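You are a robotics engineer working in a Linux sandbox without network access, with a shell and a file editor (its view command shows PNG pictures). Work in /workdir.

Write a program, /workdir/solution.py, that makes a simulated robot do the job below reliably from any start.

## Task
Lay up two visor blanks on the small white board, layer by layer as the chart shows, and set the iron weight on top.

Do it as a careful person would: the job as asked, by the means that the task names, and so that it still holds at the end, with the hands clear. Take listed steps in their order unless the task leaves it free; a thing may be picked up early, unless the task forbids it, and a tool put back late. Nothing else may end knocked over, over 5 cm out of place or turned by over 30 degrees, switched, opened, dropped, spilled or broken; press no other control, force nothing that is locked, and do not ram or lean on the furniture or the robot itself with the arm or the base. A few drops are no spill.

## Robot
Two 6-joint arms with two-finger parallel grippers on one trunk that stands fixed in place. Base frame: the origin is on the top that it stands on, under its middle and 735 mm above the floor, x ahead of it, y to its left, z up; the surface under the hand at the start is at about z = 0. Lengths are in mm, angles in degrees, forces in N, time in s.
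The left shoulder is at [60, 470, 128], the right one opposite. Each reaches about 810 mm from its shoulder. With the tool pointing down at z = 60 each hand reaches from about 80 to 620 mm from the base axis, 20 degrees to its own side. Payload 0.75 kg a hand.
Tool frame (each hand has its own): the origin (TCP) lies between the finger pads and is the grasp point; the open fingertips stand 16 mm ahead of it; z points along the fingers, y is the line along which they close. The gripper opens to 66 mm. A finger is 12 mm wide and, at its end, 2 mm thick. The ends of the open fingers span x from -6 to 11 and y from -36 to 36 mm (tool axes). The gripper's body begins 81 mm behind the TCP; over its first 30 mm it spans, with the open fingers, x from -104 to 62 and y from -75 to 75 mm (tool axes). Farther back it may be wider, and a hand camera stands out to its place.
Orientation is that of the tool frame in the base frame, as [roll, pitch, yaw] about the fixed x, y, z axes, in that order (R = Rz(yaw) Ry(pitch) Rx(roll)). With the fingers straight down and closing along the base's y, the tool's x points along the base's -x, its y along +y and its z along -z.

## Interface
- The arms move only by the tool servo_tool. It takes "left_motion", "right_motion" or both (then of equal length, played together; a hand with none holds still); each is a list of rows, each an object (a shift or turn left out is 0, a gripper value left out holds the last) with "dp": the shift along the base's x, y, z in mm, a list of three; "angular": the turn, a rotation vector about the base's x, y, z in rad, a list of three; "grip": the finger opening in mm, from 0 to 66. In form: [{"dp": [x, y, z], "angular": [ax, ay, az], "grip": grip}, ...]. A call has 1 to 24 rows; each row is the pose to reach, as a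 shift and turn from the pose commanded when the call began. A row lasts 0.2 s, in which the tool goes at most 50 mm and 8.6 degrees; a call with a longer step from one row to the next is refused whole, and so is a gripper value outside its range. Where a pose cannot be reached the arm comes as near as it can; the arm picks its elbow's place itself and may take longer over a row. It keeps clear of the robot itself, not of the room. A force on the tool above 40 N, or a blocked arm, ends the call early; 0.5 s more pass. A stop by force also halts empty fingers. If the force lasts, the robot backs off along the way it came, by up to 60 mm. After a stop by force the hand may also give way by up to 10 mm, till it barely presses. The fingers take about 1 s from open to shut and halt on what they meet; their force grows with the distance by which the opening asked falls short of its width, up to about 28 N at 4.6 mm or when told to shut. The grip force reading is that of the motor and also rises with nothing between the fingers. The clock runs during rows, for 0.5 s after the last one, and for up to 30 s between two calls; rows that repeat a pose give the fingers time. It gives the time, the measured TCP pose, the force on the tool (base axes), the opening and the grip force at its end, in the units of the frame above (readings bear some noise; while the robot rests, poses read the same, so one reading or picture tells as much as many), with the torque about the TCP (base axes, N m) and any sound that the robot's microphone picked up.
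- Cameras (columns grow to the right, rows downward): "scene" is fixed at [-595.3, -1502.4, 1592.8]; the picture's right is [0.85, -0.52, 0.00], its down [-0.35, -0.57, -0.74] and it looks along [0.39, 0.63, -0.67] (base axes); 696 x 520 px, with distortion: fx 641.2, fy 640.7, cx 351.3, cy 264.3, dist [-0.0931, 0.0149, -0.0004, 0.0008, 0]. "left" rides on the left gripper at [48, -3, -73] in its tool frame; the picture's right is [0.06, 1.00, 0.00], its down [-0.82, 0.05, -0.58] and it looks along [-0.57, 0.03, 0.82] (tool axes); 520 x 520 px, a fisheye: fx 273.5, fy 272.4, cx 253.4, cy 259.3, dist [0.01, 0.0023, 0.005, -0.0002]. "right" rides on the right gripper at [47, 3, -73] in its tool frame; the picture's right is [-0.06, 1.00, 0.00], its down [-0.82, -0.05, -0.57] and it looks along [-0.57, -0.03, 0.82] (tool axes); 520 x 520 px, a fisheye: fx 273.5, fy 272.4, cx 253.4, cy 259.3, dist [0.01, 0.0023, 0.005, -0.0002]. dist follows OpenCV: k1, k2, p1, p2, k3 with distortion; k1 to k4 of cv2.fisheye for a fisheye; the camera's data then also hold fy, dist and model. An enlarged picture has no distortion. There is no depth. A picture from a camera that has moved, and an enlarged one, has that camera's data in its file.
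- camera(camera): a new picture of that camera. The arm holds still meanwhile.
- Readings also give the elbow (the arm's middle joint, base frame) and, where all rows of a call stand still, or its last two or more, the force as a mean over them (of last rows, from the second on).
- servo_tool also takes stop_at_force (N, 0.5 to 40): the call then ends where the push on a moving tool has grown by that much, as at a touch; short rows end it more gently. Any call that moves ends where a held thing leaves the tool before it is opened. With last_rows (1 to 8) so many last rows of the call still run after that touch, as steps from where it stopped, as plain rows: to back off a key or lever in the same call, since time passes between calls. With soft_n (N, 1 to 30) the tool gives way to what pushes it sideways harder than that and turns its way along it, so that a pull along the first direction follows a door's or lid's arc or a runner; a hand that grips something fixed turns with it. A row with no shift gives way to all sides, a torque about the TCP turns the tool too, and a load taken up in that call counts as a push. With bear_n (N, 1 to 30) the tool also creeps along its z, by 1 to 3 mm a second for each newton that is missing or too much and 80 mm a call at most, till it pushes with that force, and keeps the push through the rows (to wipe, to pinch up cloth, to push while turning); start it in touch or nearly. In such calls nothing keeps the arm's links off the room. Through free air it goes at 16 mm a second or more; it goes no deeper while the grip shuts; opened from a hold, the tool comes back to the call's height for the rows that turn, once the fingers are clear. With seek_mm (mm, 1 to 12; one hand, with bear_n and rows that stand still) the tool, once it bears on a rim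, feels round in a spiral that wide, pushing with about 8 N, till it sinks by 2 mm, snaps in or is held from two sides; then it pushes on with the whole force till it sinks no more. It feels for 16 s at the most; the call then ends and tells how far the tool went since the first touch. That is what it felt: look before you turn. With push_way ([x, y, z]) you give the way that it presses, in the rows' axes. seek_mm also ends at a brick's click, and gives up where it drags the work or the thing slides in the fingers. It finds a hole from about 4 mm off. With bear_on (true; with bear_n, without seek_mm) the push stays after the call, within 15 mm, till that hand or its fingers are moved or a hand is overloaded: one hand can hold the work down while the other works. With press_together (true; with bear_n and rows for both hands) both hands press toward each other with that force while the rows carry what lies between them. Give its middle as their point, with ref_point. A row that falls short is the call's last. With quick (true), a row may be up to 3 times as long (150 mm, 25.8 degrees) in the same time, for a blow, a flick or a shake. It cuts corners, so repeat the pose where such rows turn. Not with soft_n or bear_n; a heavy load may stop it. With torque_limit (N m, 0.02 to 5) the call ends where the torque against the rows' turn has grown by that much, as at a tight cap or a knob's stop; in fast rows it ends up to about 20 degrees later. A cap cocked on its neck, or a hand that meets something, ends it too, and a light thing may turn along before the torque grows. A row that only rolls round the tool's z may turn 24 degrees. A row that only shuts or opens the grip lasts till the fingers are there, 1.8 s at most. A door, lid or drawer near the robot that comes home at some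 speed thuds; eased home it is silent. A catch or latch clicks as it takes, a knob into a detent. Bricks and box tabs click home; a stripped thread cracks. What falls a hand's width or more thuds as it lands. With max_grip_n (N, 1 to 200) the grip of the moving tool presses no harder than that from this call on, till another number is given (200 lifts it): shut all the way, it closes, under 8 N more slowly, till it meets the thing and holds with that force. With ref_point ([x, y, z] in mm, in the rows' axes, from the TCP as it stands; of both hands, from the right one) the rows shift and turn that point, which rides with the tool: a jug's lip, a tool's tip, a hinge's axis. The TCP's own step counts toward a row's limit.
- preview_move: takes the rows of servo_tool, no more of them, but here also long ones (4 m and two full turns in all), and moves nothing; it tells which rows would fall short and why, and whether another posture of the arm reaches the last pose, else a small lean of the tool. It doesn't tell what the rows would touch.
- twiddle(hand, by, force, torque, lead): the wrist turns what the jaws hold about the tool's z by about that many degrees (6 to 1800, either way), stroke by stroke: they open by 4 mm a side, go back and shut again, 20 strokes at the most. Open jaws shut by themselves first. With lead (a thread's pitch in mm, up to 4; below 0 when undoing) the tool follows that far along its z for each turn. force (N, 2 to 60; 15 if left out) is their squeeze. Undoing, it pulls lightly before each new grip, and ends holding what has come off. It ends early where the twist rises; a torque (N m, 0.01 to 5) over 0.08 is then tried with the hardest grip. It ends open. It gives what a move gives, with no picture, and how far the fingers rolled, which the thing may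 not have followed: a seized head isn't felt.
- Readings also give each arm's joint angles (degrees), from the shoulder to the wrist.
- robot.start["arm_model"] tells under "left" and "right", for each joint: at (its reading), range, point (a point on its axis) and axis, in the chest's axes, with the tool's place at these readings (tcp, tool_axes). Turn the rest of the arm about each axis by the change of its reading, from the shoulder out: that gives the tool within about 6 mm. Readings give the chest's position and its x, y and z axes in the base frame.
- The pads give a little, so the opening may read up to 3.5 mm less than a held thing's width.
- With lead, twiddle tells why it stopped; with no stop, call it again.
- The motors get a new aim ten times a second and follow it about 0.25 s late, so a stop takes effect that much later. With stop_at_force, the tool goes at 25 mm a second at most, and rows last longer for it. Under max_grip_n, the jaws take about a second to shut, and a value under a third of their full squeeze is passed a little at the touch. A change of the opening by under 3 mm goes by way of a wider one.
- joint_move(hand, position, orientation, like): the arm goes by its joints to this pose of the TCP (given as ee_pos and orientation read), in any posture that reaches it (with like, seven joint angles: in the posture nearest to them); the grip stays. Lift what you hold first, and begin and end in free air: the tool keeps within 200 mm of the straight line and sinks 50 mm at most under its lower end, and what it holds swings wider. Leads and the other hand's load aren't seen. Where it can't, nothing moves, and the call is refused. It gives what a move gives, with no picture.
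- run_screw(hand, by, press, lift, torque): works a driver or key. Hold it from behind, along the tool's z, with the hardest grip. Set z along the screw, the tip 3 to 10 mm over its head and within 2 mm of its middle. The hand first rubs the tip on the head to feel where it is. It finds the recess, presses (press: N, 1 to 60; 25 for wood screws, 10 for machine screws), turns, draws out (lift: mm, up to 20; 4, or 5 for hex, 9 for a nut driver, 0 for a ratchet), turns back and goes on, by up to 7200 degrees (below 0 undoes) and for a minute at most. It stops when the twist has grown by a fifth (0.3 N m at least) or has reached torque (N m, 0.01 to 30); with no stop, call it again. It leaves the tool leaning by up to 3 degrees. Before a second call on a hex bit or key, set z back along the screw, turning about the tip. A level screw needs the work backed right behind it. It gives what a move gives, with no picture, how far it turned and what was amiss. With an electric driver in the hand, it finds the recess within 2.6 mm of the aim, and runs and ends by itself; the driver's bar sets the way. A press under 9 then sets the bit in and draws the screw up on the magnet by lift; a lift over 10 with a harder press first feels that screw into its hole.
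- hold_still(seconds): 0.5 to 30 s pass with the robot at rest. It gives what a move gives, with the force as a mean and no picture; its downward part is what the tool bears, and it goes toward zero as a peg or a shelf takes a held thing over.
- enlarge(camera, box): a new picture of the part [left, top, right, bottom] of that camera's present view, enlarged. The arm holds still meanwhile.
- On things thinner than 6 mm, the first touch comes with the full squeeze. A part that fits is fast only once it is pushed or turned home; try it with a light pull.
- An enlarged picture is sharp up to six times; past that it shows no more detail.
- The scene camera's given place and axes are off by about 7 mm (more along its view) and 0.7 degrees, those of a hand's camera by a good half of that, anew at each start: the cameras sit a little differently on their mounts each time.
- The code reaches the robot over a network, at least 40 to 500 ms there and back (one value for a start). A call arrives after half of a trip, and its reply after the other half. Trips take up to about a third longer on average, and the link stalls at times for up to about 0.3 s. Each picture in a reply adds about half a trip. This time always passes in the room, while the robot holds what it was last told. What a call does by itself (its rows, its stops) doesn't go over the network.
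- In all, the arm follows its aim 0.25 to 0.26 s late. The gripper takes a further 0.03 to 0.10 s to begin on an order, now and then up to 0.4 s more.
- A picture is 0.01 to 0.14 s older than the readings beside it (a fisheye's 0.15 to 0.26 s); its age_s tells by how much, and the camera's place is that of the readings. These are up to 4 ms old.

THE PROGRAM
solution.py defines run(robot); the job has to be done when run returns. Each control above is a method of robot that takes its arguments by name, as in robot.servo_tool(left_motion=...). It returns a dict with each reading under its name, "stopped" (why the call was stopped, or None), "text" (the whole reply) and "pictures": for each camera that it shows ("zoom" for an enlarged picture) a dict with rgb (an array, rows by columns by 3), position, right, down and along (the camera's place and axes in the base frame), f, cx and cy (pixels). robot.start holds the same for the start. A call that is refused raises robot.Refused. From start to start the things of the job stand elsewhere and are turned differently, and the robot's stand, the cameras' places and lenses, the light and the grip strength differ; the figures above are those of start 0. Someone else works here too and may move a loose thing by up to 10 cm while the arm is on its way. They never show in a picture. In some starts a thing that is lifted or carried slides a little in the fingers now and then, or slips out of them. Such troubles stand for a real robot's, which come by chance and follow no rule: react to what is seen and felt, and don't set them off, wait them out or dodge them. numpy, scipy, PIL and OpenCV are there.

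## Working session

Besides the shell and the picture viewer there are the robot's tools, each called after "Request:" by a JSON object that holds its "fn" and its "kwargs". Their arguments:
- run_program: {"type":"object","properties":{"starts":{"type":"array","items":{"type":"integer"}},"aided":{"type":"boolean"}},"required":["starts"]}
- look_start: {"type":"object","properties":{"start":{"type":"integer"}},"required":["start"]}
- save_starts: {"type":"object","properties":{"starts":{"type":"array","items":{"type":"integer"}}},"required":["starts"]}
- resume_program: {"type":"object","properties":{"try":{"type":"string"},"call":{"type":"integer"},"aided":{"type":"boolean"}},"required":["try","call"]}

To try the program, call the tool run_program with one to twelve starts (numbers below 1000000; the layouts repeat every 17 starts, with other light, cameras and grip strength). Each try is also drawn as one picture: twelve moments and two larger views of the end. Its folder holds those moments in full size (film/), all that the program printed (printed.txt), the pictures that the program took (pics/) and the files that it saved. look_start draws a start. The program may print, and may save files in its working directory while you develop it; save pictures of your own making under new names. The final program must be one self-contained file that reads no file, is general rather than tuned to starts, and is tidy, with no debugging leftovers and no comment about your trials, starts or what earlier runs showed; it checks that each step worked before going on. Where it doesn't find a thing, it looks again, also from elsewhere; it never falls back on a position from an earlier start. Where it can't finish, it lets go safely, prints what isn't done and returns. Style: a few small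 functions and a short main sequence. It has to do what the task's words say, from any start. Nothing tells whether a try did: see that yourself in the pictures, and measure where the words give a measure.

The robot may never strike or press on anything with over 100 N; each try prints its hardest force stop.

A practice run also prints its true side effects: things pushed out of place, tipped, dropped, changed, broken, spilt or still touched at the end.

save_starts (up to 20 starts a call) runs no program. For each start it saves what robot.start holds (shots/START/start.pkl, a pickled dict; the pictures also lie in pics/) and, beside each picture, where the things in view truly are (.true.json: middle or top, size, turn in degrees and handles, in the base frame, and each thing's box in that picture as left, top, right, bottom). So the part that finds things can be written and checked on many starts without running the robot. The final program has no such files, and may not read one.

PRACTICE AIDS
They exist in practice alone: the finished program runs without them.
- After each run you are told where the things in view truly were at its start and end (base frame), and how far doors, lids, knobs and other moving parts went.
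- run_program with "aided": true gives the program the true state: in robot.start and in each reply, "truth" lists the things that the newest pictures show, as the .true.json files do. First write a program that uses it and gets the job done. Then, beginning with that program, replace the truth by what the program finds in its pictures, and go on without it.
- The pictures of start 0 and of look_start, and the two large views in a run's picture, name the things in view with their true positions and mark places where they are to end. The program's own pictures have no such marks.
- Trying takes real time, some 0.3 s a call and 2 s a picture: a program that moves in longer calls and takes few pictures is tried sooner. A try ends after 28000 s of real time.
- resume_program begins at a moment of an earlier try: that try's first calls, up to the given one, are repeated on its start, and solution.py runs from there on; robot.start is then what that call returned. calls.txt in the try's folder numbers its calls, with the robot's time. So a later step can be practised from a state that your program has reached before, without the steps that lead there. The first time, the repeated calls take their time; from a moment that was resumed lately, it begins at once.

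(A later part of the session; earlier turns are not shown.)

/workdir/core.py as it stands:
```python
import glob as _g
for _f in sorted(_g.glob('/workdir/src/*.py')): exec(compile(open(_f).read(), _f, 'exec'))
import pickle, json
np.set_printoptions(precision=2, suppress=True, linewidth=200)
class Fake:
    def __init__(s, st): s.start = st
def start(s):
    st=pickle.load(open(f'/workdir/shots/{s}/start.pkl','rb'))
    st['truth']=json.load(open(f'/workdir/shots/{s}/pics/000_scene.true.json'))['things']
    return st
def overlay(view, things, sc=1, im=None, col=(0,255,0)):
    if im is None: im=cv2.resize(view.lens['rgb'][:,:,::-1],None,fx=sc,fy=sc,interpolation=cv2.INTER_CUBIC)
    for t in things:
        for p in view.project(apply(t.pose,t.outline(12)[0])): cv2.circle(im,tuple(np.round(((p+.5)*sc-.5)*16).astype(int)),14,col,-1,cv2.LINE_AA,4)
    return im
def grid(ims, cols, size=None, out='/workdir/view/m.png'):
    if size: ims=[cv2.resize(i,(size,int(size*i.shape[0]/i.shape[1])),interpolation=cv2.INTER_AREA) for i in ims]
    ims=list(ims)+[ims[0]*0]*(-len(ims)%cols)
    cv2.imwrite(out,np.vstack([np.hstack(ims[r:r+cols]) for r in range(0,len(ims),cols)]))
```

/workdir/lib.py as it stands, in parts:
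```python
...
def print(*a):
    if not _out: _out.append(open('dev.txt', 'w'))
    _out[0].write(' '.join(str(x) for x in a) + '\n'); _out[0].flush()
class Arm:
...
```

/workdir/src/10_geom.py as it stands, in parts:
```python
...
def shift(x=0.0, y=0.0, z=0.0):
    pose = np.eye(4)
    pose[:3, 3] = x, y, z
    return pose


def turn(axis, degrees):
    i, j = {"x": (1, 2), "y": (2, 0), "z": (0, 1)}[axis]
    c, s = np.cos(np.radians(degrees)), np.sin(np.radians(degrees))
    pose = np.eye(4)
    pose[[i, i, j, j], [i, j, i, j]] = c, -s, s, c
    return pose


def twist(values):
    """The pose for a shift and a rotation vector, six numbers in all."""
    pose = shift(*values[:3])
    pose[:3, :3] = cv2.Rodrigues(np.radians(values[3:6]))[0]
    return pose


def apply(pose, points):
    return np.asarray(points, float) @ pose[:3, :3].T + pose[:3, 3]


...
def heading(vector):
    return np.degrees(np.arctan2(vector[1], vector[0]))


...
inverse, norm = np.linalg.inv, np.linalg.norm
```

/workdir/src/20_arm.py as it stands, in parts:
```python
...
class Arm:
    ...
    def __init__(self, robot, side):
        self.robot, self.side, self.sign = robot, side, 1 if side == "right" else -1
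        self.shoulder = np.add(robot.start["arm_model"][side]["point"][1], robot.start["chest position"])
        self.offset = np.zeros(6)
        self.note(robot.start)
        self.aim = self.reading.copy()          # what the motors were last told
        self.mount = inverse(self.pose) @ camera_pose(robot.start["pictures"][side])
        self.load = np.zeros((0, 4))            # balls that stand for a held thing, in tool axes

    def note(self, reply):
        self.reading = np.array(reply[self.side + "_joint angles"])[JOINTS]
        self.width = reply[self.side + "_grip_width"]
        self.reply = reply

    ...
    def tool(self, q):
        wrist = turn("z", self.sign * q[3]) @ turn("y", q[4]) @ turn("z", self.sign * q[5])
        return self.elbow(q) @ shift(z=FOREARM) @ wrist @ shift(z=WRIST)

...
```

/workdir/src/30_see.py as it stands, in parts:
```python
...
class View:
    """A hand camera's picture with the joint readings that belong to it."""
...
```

View /workdir/view/m.png

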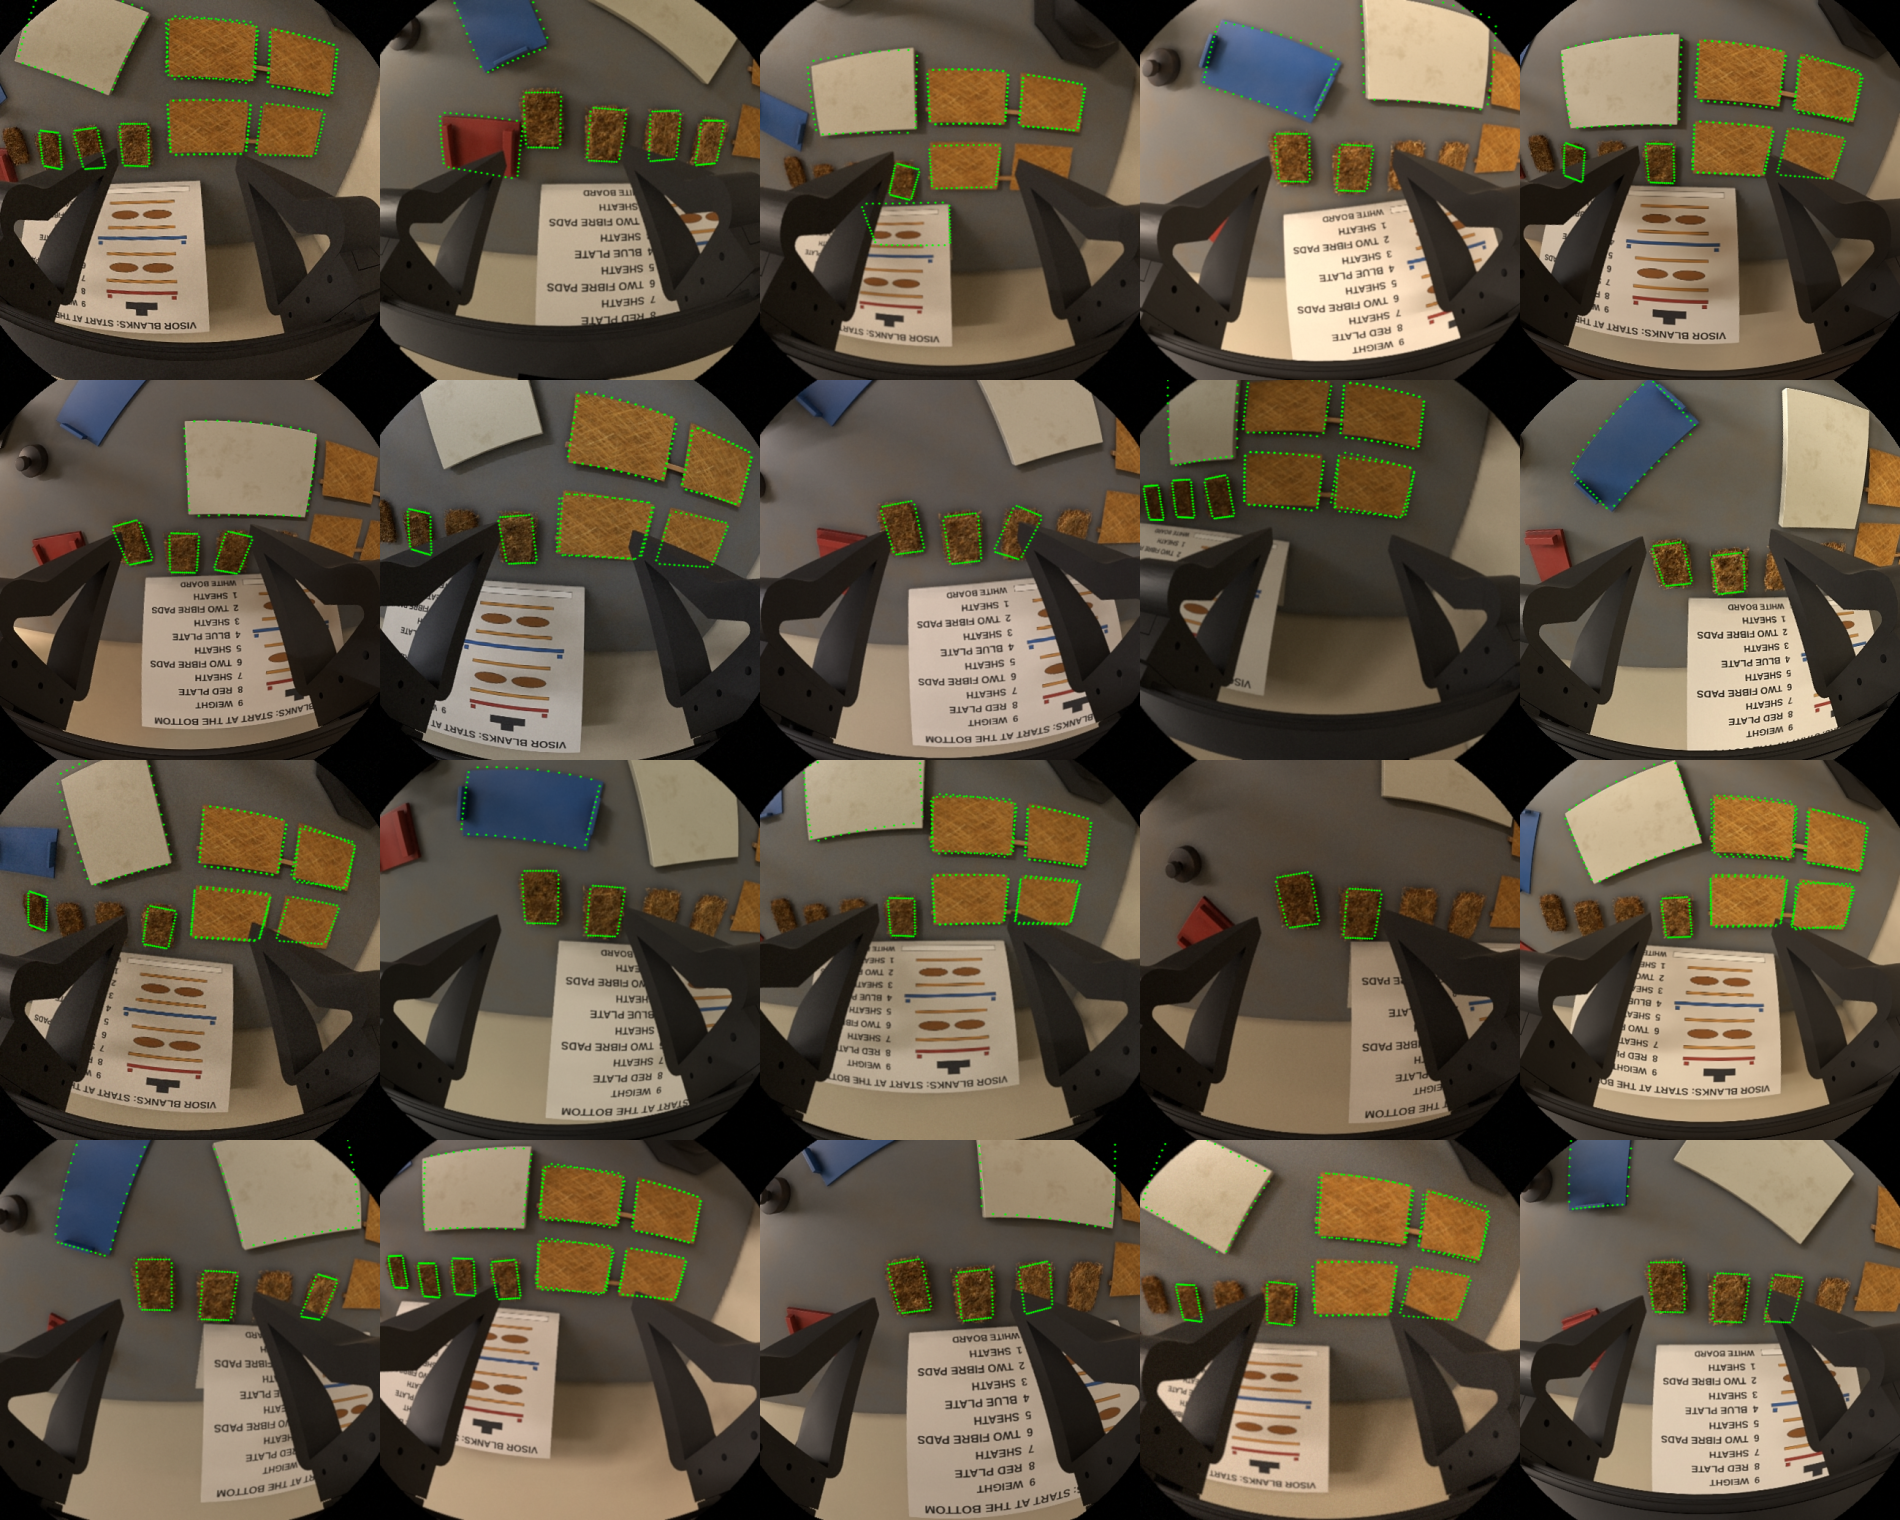

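```bash
cd /workdir && cat > t2.py <<'E'
exec(open('/workdir/core.py').read())
def load(run):
    log=pickle.load(open(f'/workdir/runs/{run}/log.pkl','rb')); st=log[-1]['rep']
    arms={s:Arm(Fake(st),s) for s in ('left','right')}; V=[]
    for e in log[:-1]:
        a=arms[e['side']]; a.note(e['last']); v=View(a,e['rep']['pictures'][e['side']]); v.truth=e['rep']['truth']; V.append(v)
    return st,arms,V
if __name__=='__main__':
    st,arms,V=load('006_start5')
    grid([v.lens['rgb'][:,:,::-1].copy() for v in V],7,280)
E
python3 t2.py
```

```text
(no output)
```

View /workdir/view/m.png

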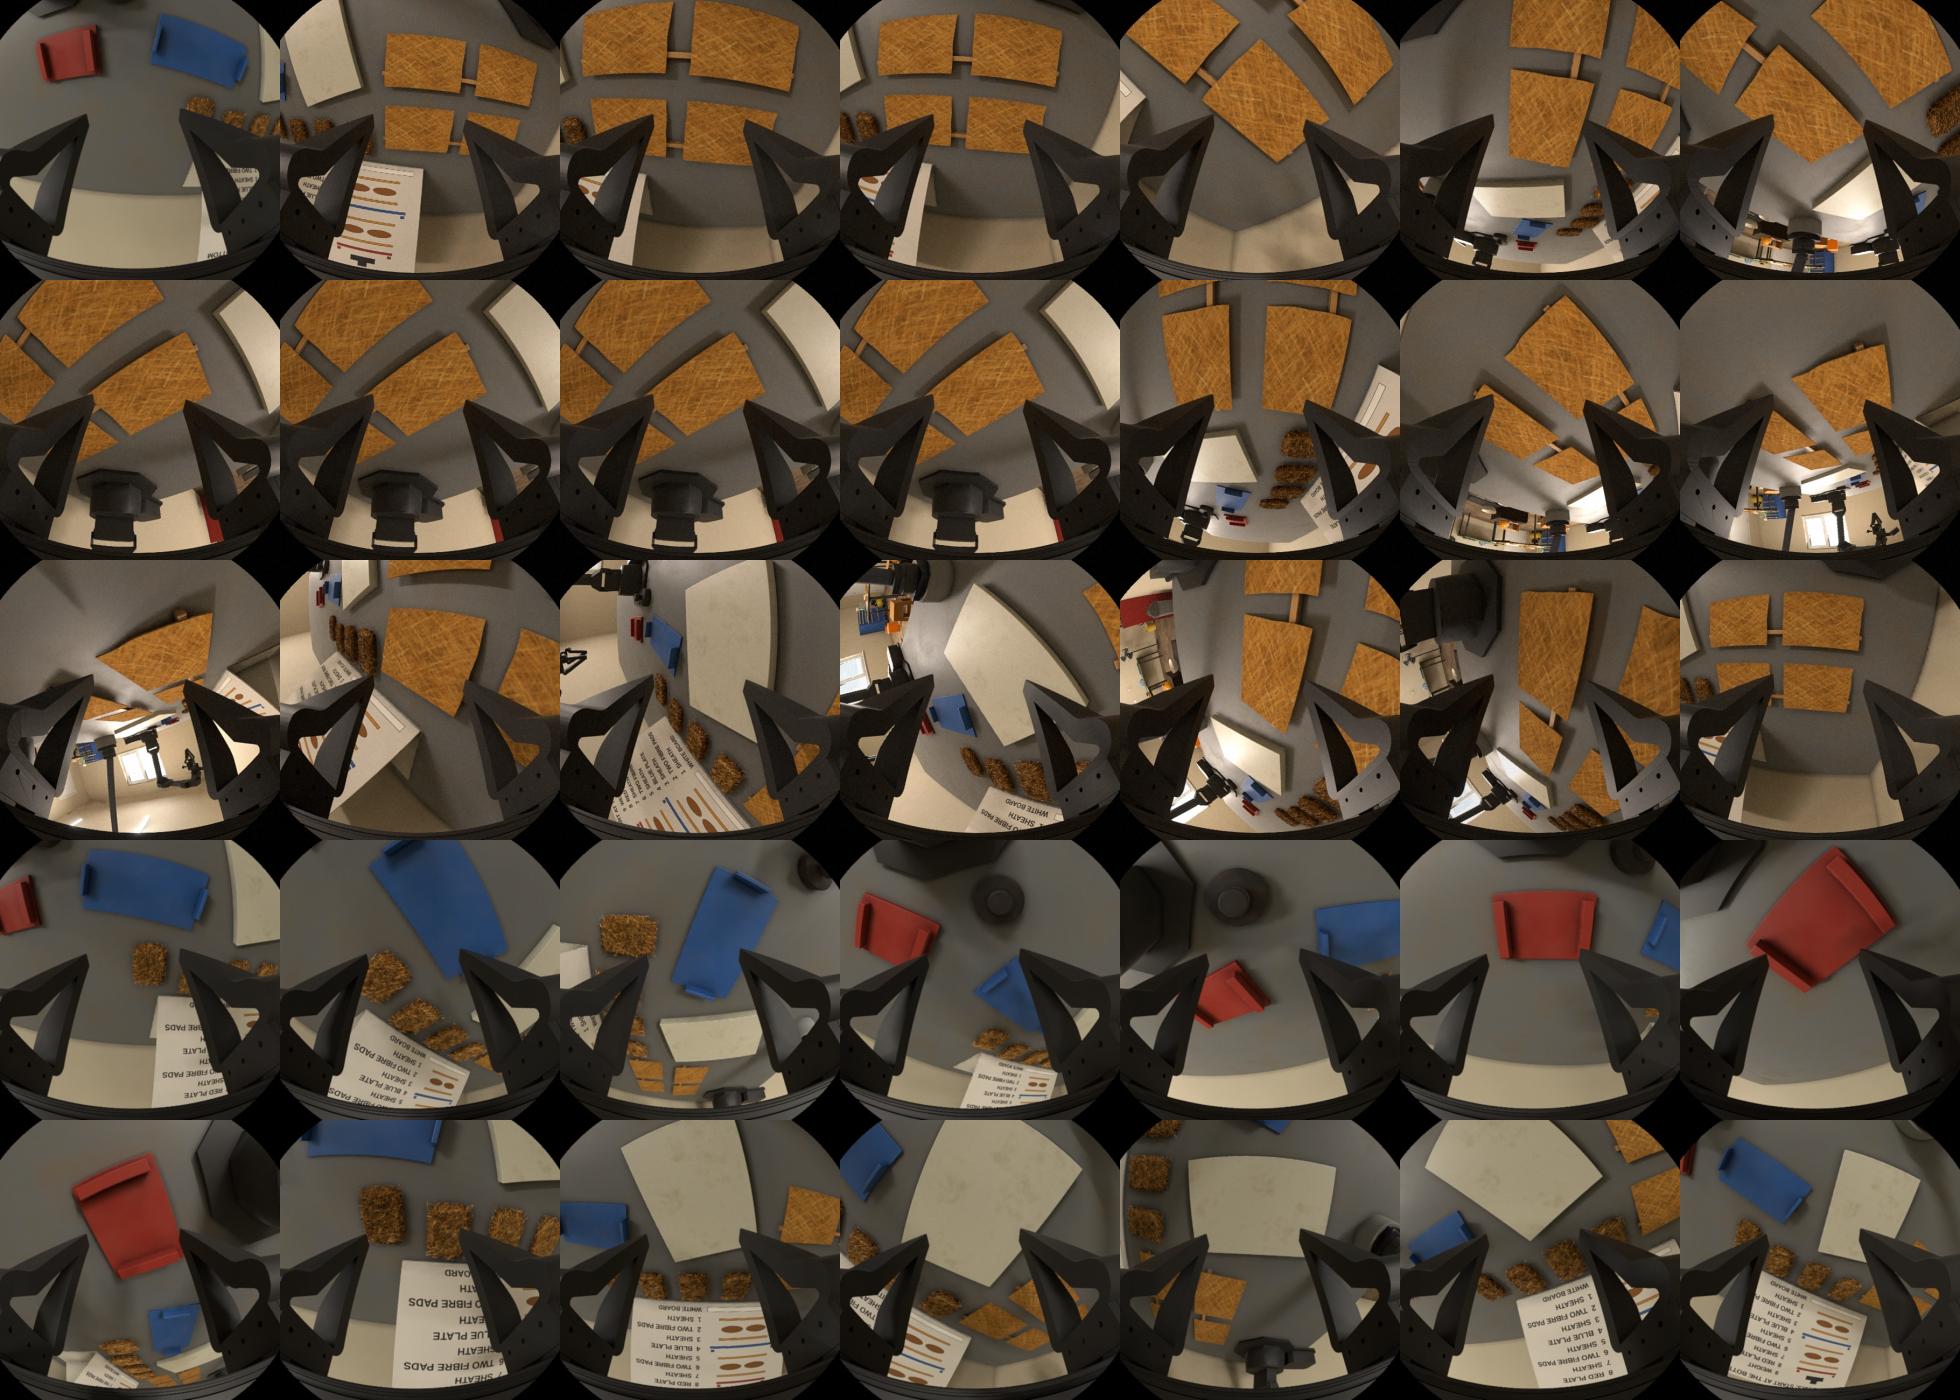

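```bash
cd /workdir && cat > src/15_things.py <<'E'


# ---------------------------------------------------------------- the things

class Prism:
    """An upright convex solid: its corners anticlockwise, and the heights it spans."""

    def __init__(self, corners, low, high):
        self.corners, self.low, self.high = np.array(corners, float), low, high
        self.sides = np.roll(self.corners, -1, 0) - self.corners
        outward = np.c_[self.sides[:, 1], -self.sides[:, 0]] / norm(self.sides, axis=1)[:, None]
        self.normals = np.vstack([np.c_[outward, np.zeros(len(outward))], [0, 0, 1], [0, 0, -1]])
        self.limits = np.r_[np.sum(outward * self.corners, 1), high, -low]

    def distance(self, points):
        return (points @ self.normals.T - self.limits).max(-1)

    def covers(self, eye, points):
        """Whether the line from the eye through each point meets the solid."""
        slope = (points - eye) @ self.normals.T + 1e-12
        reach = (self.limits - self.normals @ eye) / slope
        return np.where(slope < 0, reach, 0).max(1) < np.where(slope > 0, reach, np.inf).min(1)

    def rim(self, places):
        """Points on the top rim, counted in sides from the first corner, and their outward directions."""
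        side = places.astype(int)
        flat = self.corners[side] + self.sides[side] * (places - side)[:, None]
        return np.c_[flat, np.full(len(flat), self.high)], self.normals[side]


def block(length, width, low, high, x=0.0, y=0.0):
    return Prism(np.array([[1, -1], [1, 1], [-1, 1], [-1, -1]]) * [length / 2, width / 2] + [x, y], low, high)


def disc(diameter, low, high):
    angles = np.radians(np.arange(0, 360, 15))
    return Prism(np.c_[np.cos(angles), np.sin(angles)] * diameter / 2, low, high)


# the colour cue that shows each kind of thing, the cue's usual step at its edge, and its shape
KINDS = {
    "white board": ("white", 0.45, [block(210, 150, 0, 16)]),
    "sheath": ("tan", 0.45, [block(140, 100, 1, 1.5)]),
    "fibre pad": ("tan", 0.4, [block(84, 52, 2, 7)]),
    "blue plate": ("blue", 0.5, [block(180, 100, 0, 3), block(6, 50, 0, 22, 90), block(6, 50, 0, 22, -90)]),
    "red plate": ("red", 0.5, [block(140, 100, 0, 8), block(12, 90, 8, 25, 60), block(12, 90, 8, 25, -60)]),
    "iron weight": ("dark", 0.3, [disc(62, 0, 22), disc(25, 22, 46)]),
    "chart": ("white", 0.45, [block(420, 297, -1, 0, y=148.5)]),
}


class Thing:
    """A thing in the room; its pose is that of the middle of its underside, x along its length."""

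    def __init__(self, kind, pose):
        self.kind, self.pose = kind, pose
        self.cue, self.step, self.parts = KINDS[kind]

    @property
    def place(self):
        return self.pose[:3, 3]

    @property
    def yaw(self):
        return heading(self.pose[:, 0])

    def put(self, x, y, yaw):
        """The same thing elsewhere, at the same height and slope."""
        return Thing(self.kind, shift(x, y) @ turn("z", yaw - self.yaw) @ shift(*-self.place[:2]) @ self.pose)

    def outline(self, eye):
        """Points on its outline as seen from the eye, and their outward directions, in its own axes."""
        eye, found = apply(inverse(self.pose), eye), []
        for part in self.parts:
            counts = np.ceil(norm(part.sides, axis=1) / 9)
            points, ways = part.rim(np.concatenate([side + np.arange(0.5, n) / n for side, n in enumerate(counts)]))
            facing = np.sum((eye - points) * ways, 1) > 0
            points[facing, 2] = part.low
            keep = ~np.any([other.covers(eye, points + ways) for other in self.parts], 0)
            if self.kind == "white board":      # a side face may look like the top or like the table
                keep &= ~facing
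            found.append(np.c_[points, ways][keep])
        return np.hsplit(np.vstack(found), 2)
E
cat > src/30_see.py <<'E'


# ---------------------------------------------------------------- seeing

# one open finger as the hand camera sees it: its back, the two corners of its tip, its gripping face
FINGER = np.array([[16.1, 49.4, -22.0], [8.4, 33.1, 16.0], [-1.9, 33.1, 16.0], [-22.1, 38.3, -45.0]])


def camera_pose(picture):
    pose = shift(*picture["position"])
    pose[:3, :3] = Rotation.from_matrix(np.c_[picture["right"], picture["down"], picture["along"]]).as_matrix()
    return pose


class View:
    """A hand camera's picture with the joint readings that belong to it."""

    def __init__(self, arm, picture):
        self.arm, self.lens, self.reading, self.width = arm, picture, arm.reading.copy(), arm.width
        colours = np.log(cv2.GaussianBlur(picture["rgb"].astype(np.float32), (0, 0), 0.8) + 4)
        r, g, b = colours.transpose(2, 0, 1)
        self.cues = {"white": colours.min(2), "dark": -colours.max(2), "tan": g - b, "blue": b - r, "red": r - 2 * g + b}

    @property
    def pose(self):
        return self.arm.tool(self.reading + self.arm.offset) @ self.arm.mount

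    def project(self, points, camera=None):
        x, y, z = apply(inverse(self.pose if camera is None else camera), points).T
        radial = np.hypot(x, y) + 1e-9
        angle = np.arctan2(radial, z)
        scale = angle * np.polyval([*self.lens["dist"][3::-1], 1], np.minimum(angle, 1.5) ** 2) / radial
        return np.stack([self.lens["f"] * scale * x + self.lens["cx"], self.lens["fy"] * scale * y + self.lens["cy"]], -1)

    def across(self, points, along, outward, camera=None):
        """Where points on an edge show, and the unit direction there that crosses the edge outward."""
        pixels = self.project(points, camera)
        normal = (self.project(points + along, camera) - pixels) @ [[0, -1], [1, 0]]
        normal *= np.sign(np.sum((self.project(points + outward, camera) - pixels) * normal, 1))[:, None]
        return pixels, normal / (norm(normal, axis=1)[:, None] + 1e-12)

    def misfit(self, points, pixels, normal, camera=None):
        return np.sum((self.project(points, camera) - pixels) * normal, 1)

    def cue(self, name):
        """A colour cue, NaN where the fingers or the lens rim are in the way."""
        hidden = np.ones(self.lens["rgb"].shape[:2], np.uint8)
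        cv2.circle(hidden, (int(self.lens["cx"]), int(self.lens["cy"])), int(1.06 * self.lens["f"]), 0, -1)
        fingers = np.zeros_like(hidden)
        for side in (1, -1):
            shape = (FINGER - [0, (OPEN - self.width) / 2, 0]) * [1, side, 1]
            edge = self.project(np.vstack([np.linspace(a, b, 6) for a, b in zip(shape, shape[1:])]), self.arm.mount)
            rim = self.lens["cx"] + 400 * side
            cv2.fillPoly(fingers, [np.vstack([[rim, edge[0, 1]], edge, [edge[-1, 0], 600], [rim, 600]]).astype(np.int32)], 1)
        hidden |= cv2.dilate(fingers, np.ones((11, 11), np.uint8))
        hidden[int(self.lens["cy"] + 0.6 * self.lens["f"]):] = 1
        return np.where(hidden, np.nan, self.cues[name]).astype(np.float32)


def search(view, like, reach, yaws=range(0, 180, 5), cell=4.0):
    """Places within reach of a thing where the picture shows its outline, the best first."""
    body, image = like.parts[0], view.cue(like.cue)
    points, ways = body.rim(np.arange(0.5, 28) / 28 * len(body.corners))
    pairs = np.vstack([points - 7 * ways, points + 8 * ways])
    border, cells = int(norm(pairs, axis=1).max() / cell) + 2, 2 * int(reach / cell) + 1
    axis = (np.arange(cells + 2 * border) - (cells // 2 + border)) * cell
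    x, y = np.meshgrid(like.place[0] + axis, like.place[1] + axis, indexing="ij")

    @functools.cache
    def from_above(height):
        pixels = view.project(np.c_[x.ravel(), y.ravel(), np.full(x.size, height)]).astype(np.float32)
        return cv2.remap(image, pixels.reshape(*x.shape, 2), None, cv2.INTER_LINEAR, borderValue=np.nan)

    scores = []
    for yaw in yaws:
        spots = np.round(apply(like.put(0, 0, yaw).pose, pairs) / cell).astype(int) + [border, border, 0]
        inner, outer = np.split(np.array([from_above(k * cell)[i:i + cells, j:j + cells] for i, j, k in spots]), 2)
        sides = np.nan_to_num(np.clip((inner - outer) / like.step, -1, 1), nan=0.35).reshape(4, -1, cells, cells).mean(1)
        scores.append((sides.mean(0) + sides.min(0)) / 2)
    best, found = cv2.blur(np.max(scores, 0), (3, 3)), []
    while best.max() > 0.5:
        i, j = np.unravel_index(best.argmax(), best.shape)
        found.append(like.put(x[i + border, 0], y[0, j + border], yaws[np.argmax([score[i, j] for score in scores])]))
        cv2.circle(best, (int(j), int(i)), int(0.8 * np.ptp(body.corners[:, 1]) / cell), 0, -1)
    return found


def edges(image, pixels, across, span, least):
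    """From each pixel, look across the outline for the place where the image steps down."""
    offsets = np.arange(-span - 2, span + 2.1, 0.5)
    line = pixels[:, None] + offsets[:, None] * across[:, None]
    values = map_coordinates(image, [line[..., 1], line[..., 0]], order=1, cval=np.nan)
    steps = np.nan_to_num(values[:, :-4] - values[:, 4:])
    best = np.argmax(steps * (1 - 0.4 * (offsets[2:-2] / span) ** 2), 1).clip(1, steps.shape[1] - 2)
    before, peak, after = (steps[np.arange(len(pixels)), best + d] for d in (-1, 0, 1))
    fine = np.clip((before - after) / np.minimum(before - 2 * peak + after, -1e-6), -2, 2) / 4
    clear = np.isfinite(values[:, len(offsets) // 2])
    return pixels + (offsets[best + 2] + fine)[:, None] * across, clear, clear & (peak > least)


def trace(view, thing, slack=0.4):
    """Fit a thing's outline to the picture's edges; slack is how far its slope may be off, in degrees.

    Returns the fitted thing, the matches (own point, pixel, direction) and the share of the outline that fits."""
    image, camera, change = view.cue(thing.cue), view.pose, np.zeros(6)
    spread = np.array([20, 20, 3 * slack, slack, slack, 10])
    for span in (12, 8, 4, 3):
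        fitted = Thing(thing.kind, thing.pose @ twist(change))
        points, ways = fitted.outline(camera[:3, 3])
        outward = ways @ fitted.pose[:3, :3].T
        pixels, normal = view.across(apply(fitted.pose, points), np.cross(fitted.pose[:3, 2], outward), outward)
        pixels, clear, good = edges(image, pixels, normal, span, 0.25 * thing.step)
        points, pixels, normal = points[good], pixels[good], normal[good]
        fit = least_squares(lambda c: np.r_[view.misfit(apply(thing.pose @ twist(c), points), pixels, normal, camera), c / spread],
                            change, loss="cauchy", f_scale=max(span / 4, 0.8), x_scale=spread, xtol=1e-4)
        change = fit.x
    fits = np.abs(fit.fun[:-6]) < 1.5
    return Thing(thing.kind, thing.pose @ twist(change)), (points[fits], pixels[fits], normal[fits]), fits.sum() / max(clear.sum(), 20)


def fit_mount(arm, views):
    """Find where the camera really sits on the hand, from the open fingers in the mean of many pictures."""
    image, view = -np.log(np.mean([np.exp(-view.cues["dark"]) for view in views], 0)), views[0]
    ends = [(shape[i], shape[i + 1], side) for side in (1, -1) for shape in [FINGER * [1, side, 1]] for i in range(3)]
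    points = np.vstack([np.linspace(a, b, 14)[2:-2] for a, b, _ in ends])
    along = np.repeat([(b - a) / norm(b - a) for a, b, _ in ends], 10, axis=0)
    outward = 0.05 * (points - np.repeat([[5, 43 * side, -5] for _, _, side in ends], 10, axis=0))
    change = np.zeros(3)
    for span in (40, 25, 12, 5, 3):
        pixels, normal = view.across(points, along, outward, shift(*change) @ arm.mount)
        pixels, _, good = edges(image, pixels, normal, span, 0.1)
        fit = least_squares(lambda c: np.r_[view.misfit(points, pixels, normal, shift(*c) @ arm.mount)[good], c / 5],
                            change, loss="cauchy", f_scale=max(span / 5, 0.8))
        change = fit.x
    arm.mount = shift(*change) @ arm.mount
    return (points[good], pixels[good], normal[good]), np.sum(np.abs(fit.fun[:-3]) < 1.5) / len(points)
E
sed -i '1i import functools\n' src/10_geom.py
cat >> core.py <<'E'
NAMES={'white board':'small white board','sheath':'sheath piece','fibre pad':'fibre pad','blue plate':'blue parting plate','red plate':'red press plate','iron weight':'iron weight','chart':'layer chart'}
def overlay(view, things, sc=1, im=None, col=(0,255,0)):
    if im is None: im=cv2.resize(view.lens['rgb'][:,:,::-1],None,fx=sc,fy=sc,interpolation=cv2.INTER_CUBIC)
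    for t in things:
        for p in view.project(apply(t.pose,t.outline(view.pose[:3,3])[0])): cv2.circle(im,tuple(np.round(((p+.5)*sc-.5)*16).astype(int)),14,col,-1,cv2.LINE_AA,4)
    return im
def true_things(truth):
    out=[]
    for t in truth:
        k={v:k for k,v in NAMES.items()}.get(t['name'])
        if k is None: continue
        if k in('sheath','fibre pad'):
            C=np.array(t.get('own_corners',t['corners'])); c=C.mean(0)
            a=(C[1]-C[0]+C[2]-C[3])/2; b=(C[2]-C[1]+C[3]-C[0])/2
            if norm(a)<norm(b): a,b=b,a
            a/=norm(a); n=np.cross(a,b); n*=np.sign(n[2])/norm(n)
            P=shift(*(c-n*(1 if k=='sheath' else 3))); P[:3,:3]=np.c_[a,np.cross(n,a),n]
        elif k=='chart': P=shift(*t['centre'][:2])@turn('z',t['yaw'])@shift(0,-96)@turn('x',63.2)
        else: P=shift(*t['centre'][:2],t['foot_top_z'][0])@turn('z',t['yaw'])
        out.append(Thing(k,P))
    return out
def load(run):
    log=pickle.load(open(f'/workdir/runs/{run}/log.pkl','rb')); st=log[-1]['rep']
    arms={s:Arm(Fake(st),s) for s in ('left','right')}; V=[]
    for e in log[:-1]:
        a=arms[e['side']]; a.note(e['last']); v=View(a,e['rep']['pictures'][e['side']]); v.truth=e['rep']['truth']; V.append(v)
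    return st,arms,V
E
cat > t2.py <<'E'
exec(open('/workdir/core.py').read())
import time
def adjust(arms, things, sightings, fingers):
    """things: list of Thing, free: spread"""
    mounts=[a.mount for a in arms]; poses=[t.pose for t in things]
    spread=np.concatenate([[2,2,2,4,2,4,4,4,4,.3,.3,.3]]*len(arms)+[t.spread for t in things])
    free=spread>0; n=12*len(arms)
    def misfit(x):
        values=np.zeros(len(spread)); values[free]=x
        for a,m,v in zip(arms,mounts,values[:n].reshape(-1,12)): a.offset,a.mount=v[:6],m@twist(v[6:])
        for t,p,v in zip(things,poses,values[n:].reshape(-1,6)): t.pose=p@twist(v)
        cams={v:v.pose for v,_,_ in sightings}
        return np.concatenate([v.misfit(apply(t.pose,m[0]),*m[1:],cams[v]) for v,t,m in sightings]+[v.misfit(*m,v.arm.mount) for v,m in fingers]+[x/spread[free]])
    x=np.zeros(len(spread)); 
    for i,a in enumerate(arms): x[12*i:12*i+6]=a.offset
    x=x[free]
    for sc in (8,1):
        fit=least_squares(misfit,x,loss='soft_l1' if sc>1 else 'cauchy',f_scale=sc,x_scale=spread[free],ftol=1e-4); x=fit.x
    r=misfit(x)
    return r
def truecal(run):
    st,arms,V=load(run); fing=[]
    for a in arms.values():
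        vs=[v for v in V if v.arm is a]; m,sh=fit_mount(a,vs); fing.append((vs[0],m)); print(a.side,'mount',a.mount[:3,3],sh)
    for slack in (4,.6):
        S=[];things={}
        for v in V:
            for t in true_things(v.truth):
                if t.kind in('fibre pad','chart','iron weight') or norm(t.place-v.pose[:3,3])>400: continue
                t=things.setdefault((t.kind,*t.place.round()),t); t.spread=[.3,.3,0,0,0,.3]
                f=search(v,t,50,[t.yaw+d for d in(-10,-5,0,5,10)]) if slack>1 else [t]
                if not f: continue
                g,m,sh=trace(v,f[0],slack)
                if sh>.6: S.append((v,t,m))
        t0=time.time(); r=adjust(list(arms.values()),list({id(t):t for _,t,_ in S}.values()),S,fing)
        print(len(S),'med',np.median(abs(r)),'inl',np.mean(abs(r)<1.5),[a.offset for a in arms.values()],time.time()-t0)
    return st,arms,V,S
if __name__=='__main__':
    out={}
    for run in ('006_start5','006_start8','006_start11'):
        st,arms,V,S=truecal(run); out[run]={s:(a.offset,a.mount) for s,a in arms.items()}
        for v in V:
            print(v.arm.side[0],' '.join('%s%.1f'%(t.kind[0],np.median(abs(v.misfit(apply(t.pose,m[0]),*m[1:])))) for w,t,m in S if w is v),end=' | ')
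        print()
    pickle.dump(out,open('truecal.pkl','wb'))
E
python3 t2.py
```

```text
left mount [ 52.13  -5.12 -75.74] 1.0
right mount [ 48.31   5.31 -76.44] 1.0
56 med 0.5063759597106318 inl 0.8935935198821797 [array([-0.65, -0.06, -0.03,  2.88, -0.02, -0.13]), array([ 1.63,  0.52, -0.2 , -4.97,  0.23, -0.1 ])] 3.908703565597534
104 med 0.5267591761222865 inl 0.8675131768088165 [array([-0.59, -0.02, -0.42,  2.81,  0.22, -0.07]), array([ 1.38,  0.33,  0.09, -4.88,  0.11, -0.43])] 6.6025848388671875
r b0.3 r0.8 | l s0.6 s1.0 s0.6 s0.3 w0.5 | l s0.3 s1.4 s0.4 s0.7 | l s0.8 s0.8 s0.7 s0.6 | l s0.6 s2.0 s1.5 | l s0.7 s0.9 s1.4 s1.7 w0.6 | l s0.4 s0.9 s0.6 w0.6 | l s0.5 s0.6 s0.3 s0.5 | l s0.3 s0.7 s0.6 s0.6 | l s0.4 s1.1 s0.7 s0.8 | l s0.4 s0.6 s0.6 s0.8 | l s0.4 s0.5 w0.7 | l s0.5 s0.6 s2.2 | l s0.5 s0.8 s0.2 s0.8 | l s1.2 s1.0 s2.0 s3.4 | l s0.6 s0.7 w0.6 | l b0.3 w0.6 | l b0.6 w0.2 | l s0.5 s1.5 w0.5 | l s0.3 s0.5 s0.7 | l s0.3 s1.1 s0.4 s0.8 | r b0.2 r0.4 w0.4 | r b0.3 | r b0.3 w0.3 | r b0.7 r1.1 | r b0.9 r0.6 | r b0.4 r0.6 | r r0.4 | r b0.1 r0.6 | r b0.3 | r s0.9 b0.3 w0.5 | r s0.5 s0.4 b0.8 w0.4 | r s0.4 w0.3 | r s0.4 b0.7 w0.2 | r b0.3 w0.6 | 
left mount [ 43.91  -3.51 -70.59] 1.0
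right mount [ 46.11   3.48 -68.87] 1.0
53 med 0.6377418403164569 inl 0.7778628877824588 [array([ 0.22, -0.6 ,  1.13, -0.95, -1.21,  1.2 ]), array([-0.17,  0.56, -0.81,  0.76,  0.24,  4.29])] 3.7535088062286377
97 med 0.645775448832278 inl 0.7716823406478579 [array([ 0.53, -0.58,  0.95, -0.99, -1.13,  1.29]), array([-0.01, -0.05,  0.12,  0.66,  0.27,  4.64])] 7.324719190597534
r b0.8 r2.0 | l s0.5 s0.4 s0.9 s0.8 w0.8 | l s1.6 s2.6 s2.1 s0.6 | l s0.7 s1.4 s0.5 s0.8 | l s2.8 s1.0 s0.7 | l s1.9 s0.3 s2.5 s2.2 w2.0 | l s0.5 s0.8 s0.9 w0.5 | l s0.3 s0.6 s0.4 s0.5 | l s0.3 s0.3 s0.5 s0.8 | l s0.4 s0.5 s0.9 s0.7 | l s0.3 s0.4 s0.5 s0.6 | l s0.6 s0.7 w0.7 | l s1.7 s1.6 s1.7 | l s0.7 s0.4 s0.4 s0.4 | l s2.3 s0.7 s0.4 s0.2 | l s1.0 s0.5 | l w0.6 | l w0.5 | l s1.0 s1.7 w0.4 | l s0.7 s2.1 s0.4 s0.6 | l s0.3 s0.9 s0.5 s0.6 | r b0.4 | r b0.5 w0.7 | r b0.5 w1.6 | r b2.4 r1.2 | r r0.7 | r r6.1 | r r0.8 | r r1.6 | r  | r s0.6 s0.9 b1.1 w1.7 | r s0.4 w0.4 | r s0.5 s0.2 w0.5 | r s0.6 s0.8 w0.4 | r b0.3 w0.4 | 
left mount [ 52.63  -3.67 -78.89] 1.0
right mount [ 40.35   2.8  -69.8 ] 1.0
61 med 0.5070009838275611 inl 0.8917910447761194 [array([ 0.7 , -0.23,  0.41, -2.59,  0.54, -1.34]), array([ 0.59, -0.54,  0.23, -0.5 ,  0.1 ,  3.88])] 4.586081027984619
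105 med 0.55135397081644 inl 0.8778269993005362 [array([ 0.71, -0.26,  0.48, -2.61,  0.54, -1.45]), array([ 0.52, -0.81,  0.63, -0.35, -0.09,  3.87])] 6.668993711471558
r b1.1 r1.2 | l s0.7 s1.0 s0.5 s0.4 w0.2 | l s0.6 s0.8 s0.8 s0.6 | l s0.6 s0.7 s0.5 s0.5 | l s0.4 s0.6 s1.3 | l s0.5 s0.8 s1.3 s1.2 w0.6 | l s0.7 s1.0 s0.6 w0.2 | l s0.3 s0.6 s0.5 s1.0 | l s0.5 s0.8 s0.9 s0.6 | l s0.3 s0.5 s0.5 s0.5 | l s0.5 s0.5 s0.5 s0.7 | l s0.5 s1.2 s0.4 s0.5 w1.4 | l s0.4 s0.7 s1.0 | l s0.4 s0.7 s0.9 | l s1.3 s0.8 s1.3 s0.3 | l s1.2 s0.7 s0.5 s0.5 | l b0.2 w0.6 | l s2.9 b1.0 w0.2 | l s0.4 s1.0 w0.4 | l s0.4 s0.9 | l s0.3 s0.6 s0.3 s0.7 | r b0.3 r0.3 w0.3 | r b0.2 w0.2 | r b0.3 w0.5 | r b0.7 r1.3 | r b0.5 r0.3 | r r1.0 | r r1.3 | r r1.7 | r b0.3 r2.7 | r s1.3 b0.3 w0.4 | r s0.8 s0.7 w0.2 | r s0.8 w0.2 | r s0.9 b0.2 w0.3 | r b1.9 w0.4 | 
```

```bash
cd /workdir && cat > t3.py <<'E'
exec(open('/workdir/core.py').read())
cal=pickle.load(open('truecal.pkl','rb'))
def crop(v,t,size=480,pad=12):
    P=v.project(apply(t.pose,t.outline(v.pose[:3,3])[0])); c=(P.min(0)+P.max(0))/2; h=np.ptp(P,axis=0).max()/2+pad; sc=size/(2*h)
    M=np.array([[sc,0,size/2-sc*c[0]],[0,sc,size/2-sc*c[1]]])
    rgb=(255*(v.lens['rgb'][:,:,::-1]/255.)**.6).astype(np.uint8)
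    im=cv2.warpAffine(rgb,M,(size,size),flags=cv2.INTER_CUBIC)
    for part in t.parts:
        for z in (part.low,part.high):
            q=part.rim(np.arange(0,len(part.corners),.125))[0]; q[:,2]=z
            for p in v.project(apply(t.pose,q))@M[:,:2].T+M[:,2]: cv2.circle(im,tuple(np.round(p*16).astype(int)),12,(0,255,0) if z==part.high else (0,255,255),-1,cv2.LINE_AA,4)
    return im
if __name__=='__main__':
  ims=[]
  for run,sel in (('006_start5',[(22,'blue plate'),(23,'blue plate'),(26,'red plate'),(27,'red plate'),(28,'red plate'),(24,'iron weight'),(25,'iron weight')]),('006_start11',[(22,'blue plate'),(24,'iron weight'),(25,'iron weight'),(22,'iron weight'),(27,'red plate')])):
    st,arms,V=load(run)
    for s,a in arms.items(): a.offset,a.mount=cal[run][s]
    for i,k in sel:
        v=V[i]; T=[t for t in true_things(v.truth) if t.kind==k]
        if not T: continue
        t=T[0]
        if k!='iron weight': t=trace(v,t,.4)[0]
        ims.append(crop(v,t))
  grid(ims,4)
E
python3 t3.py
```

```text
(no output)
```

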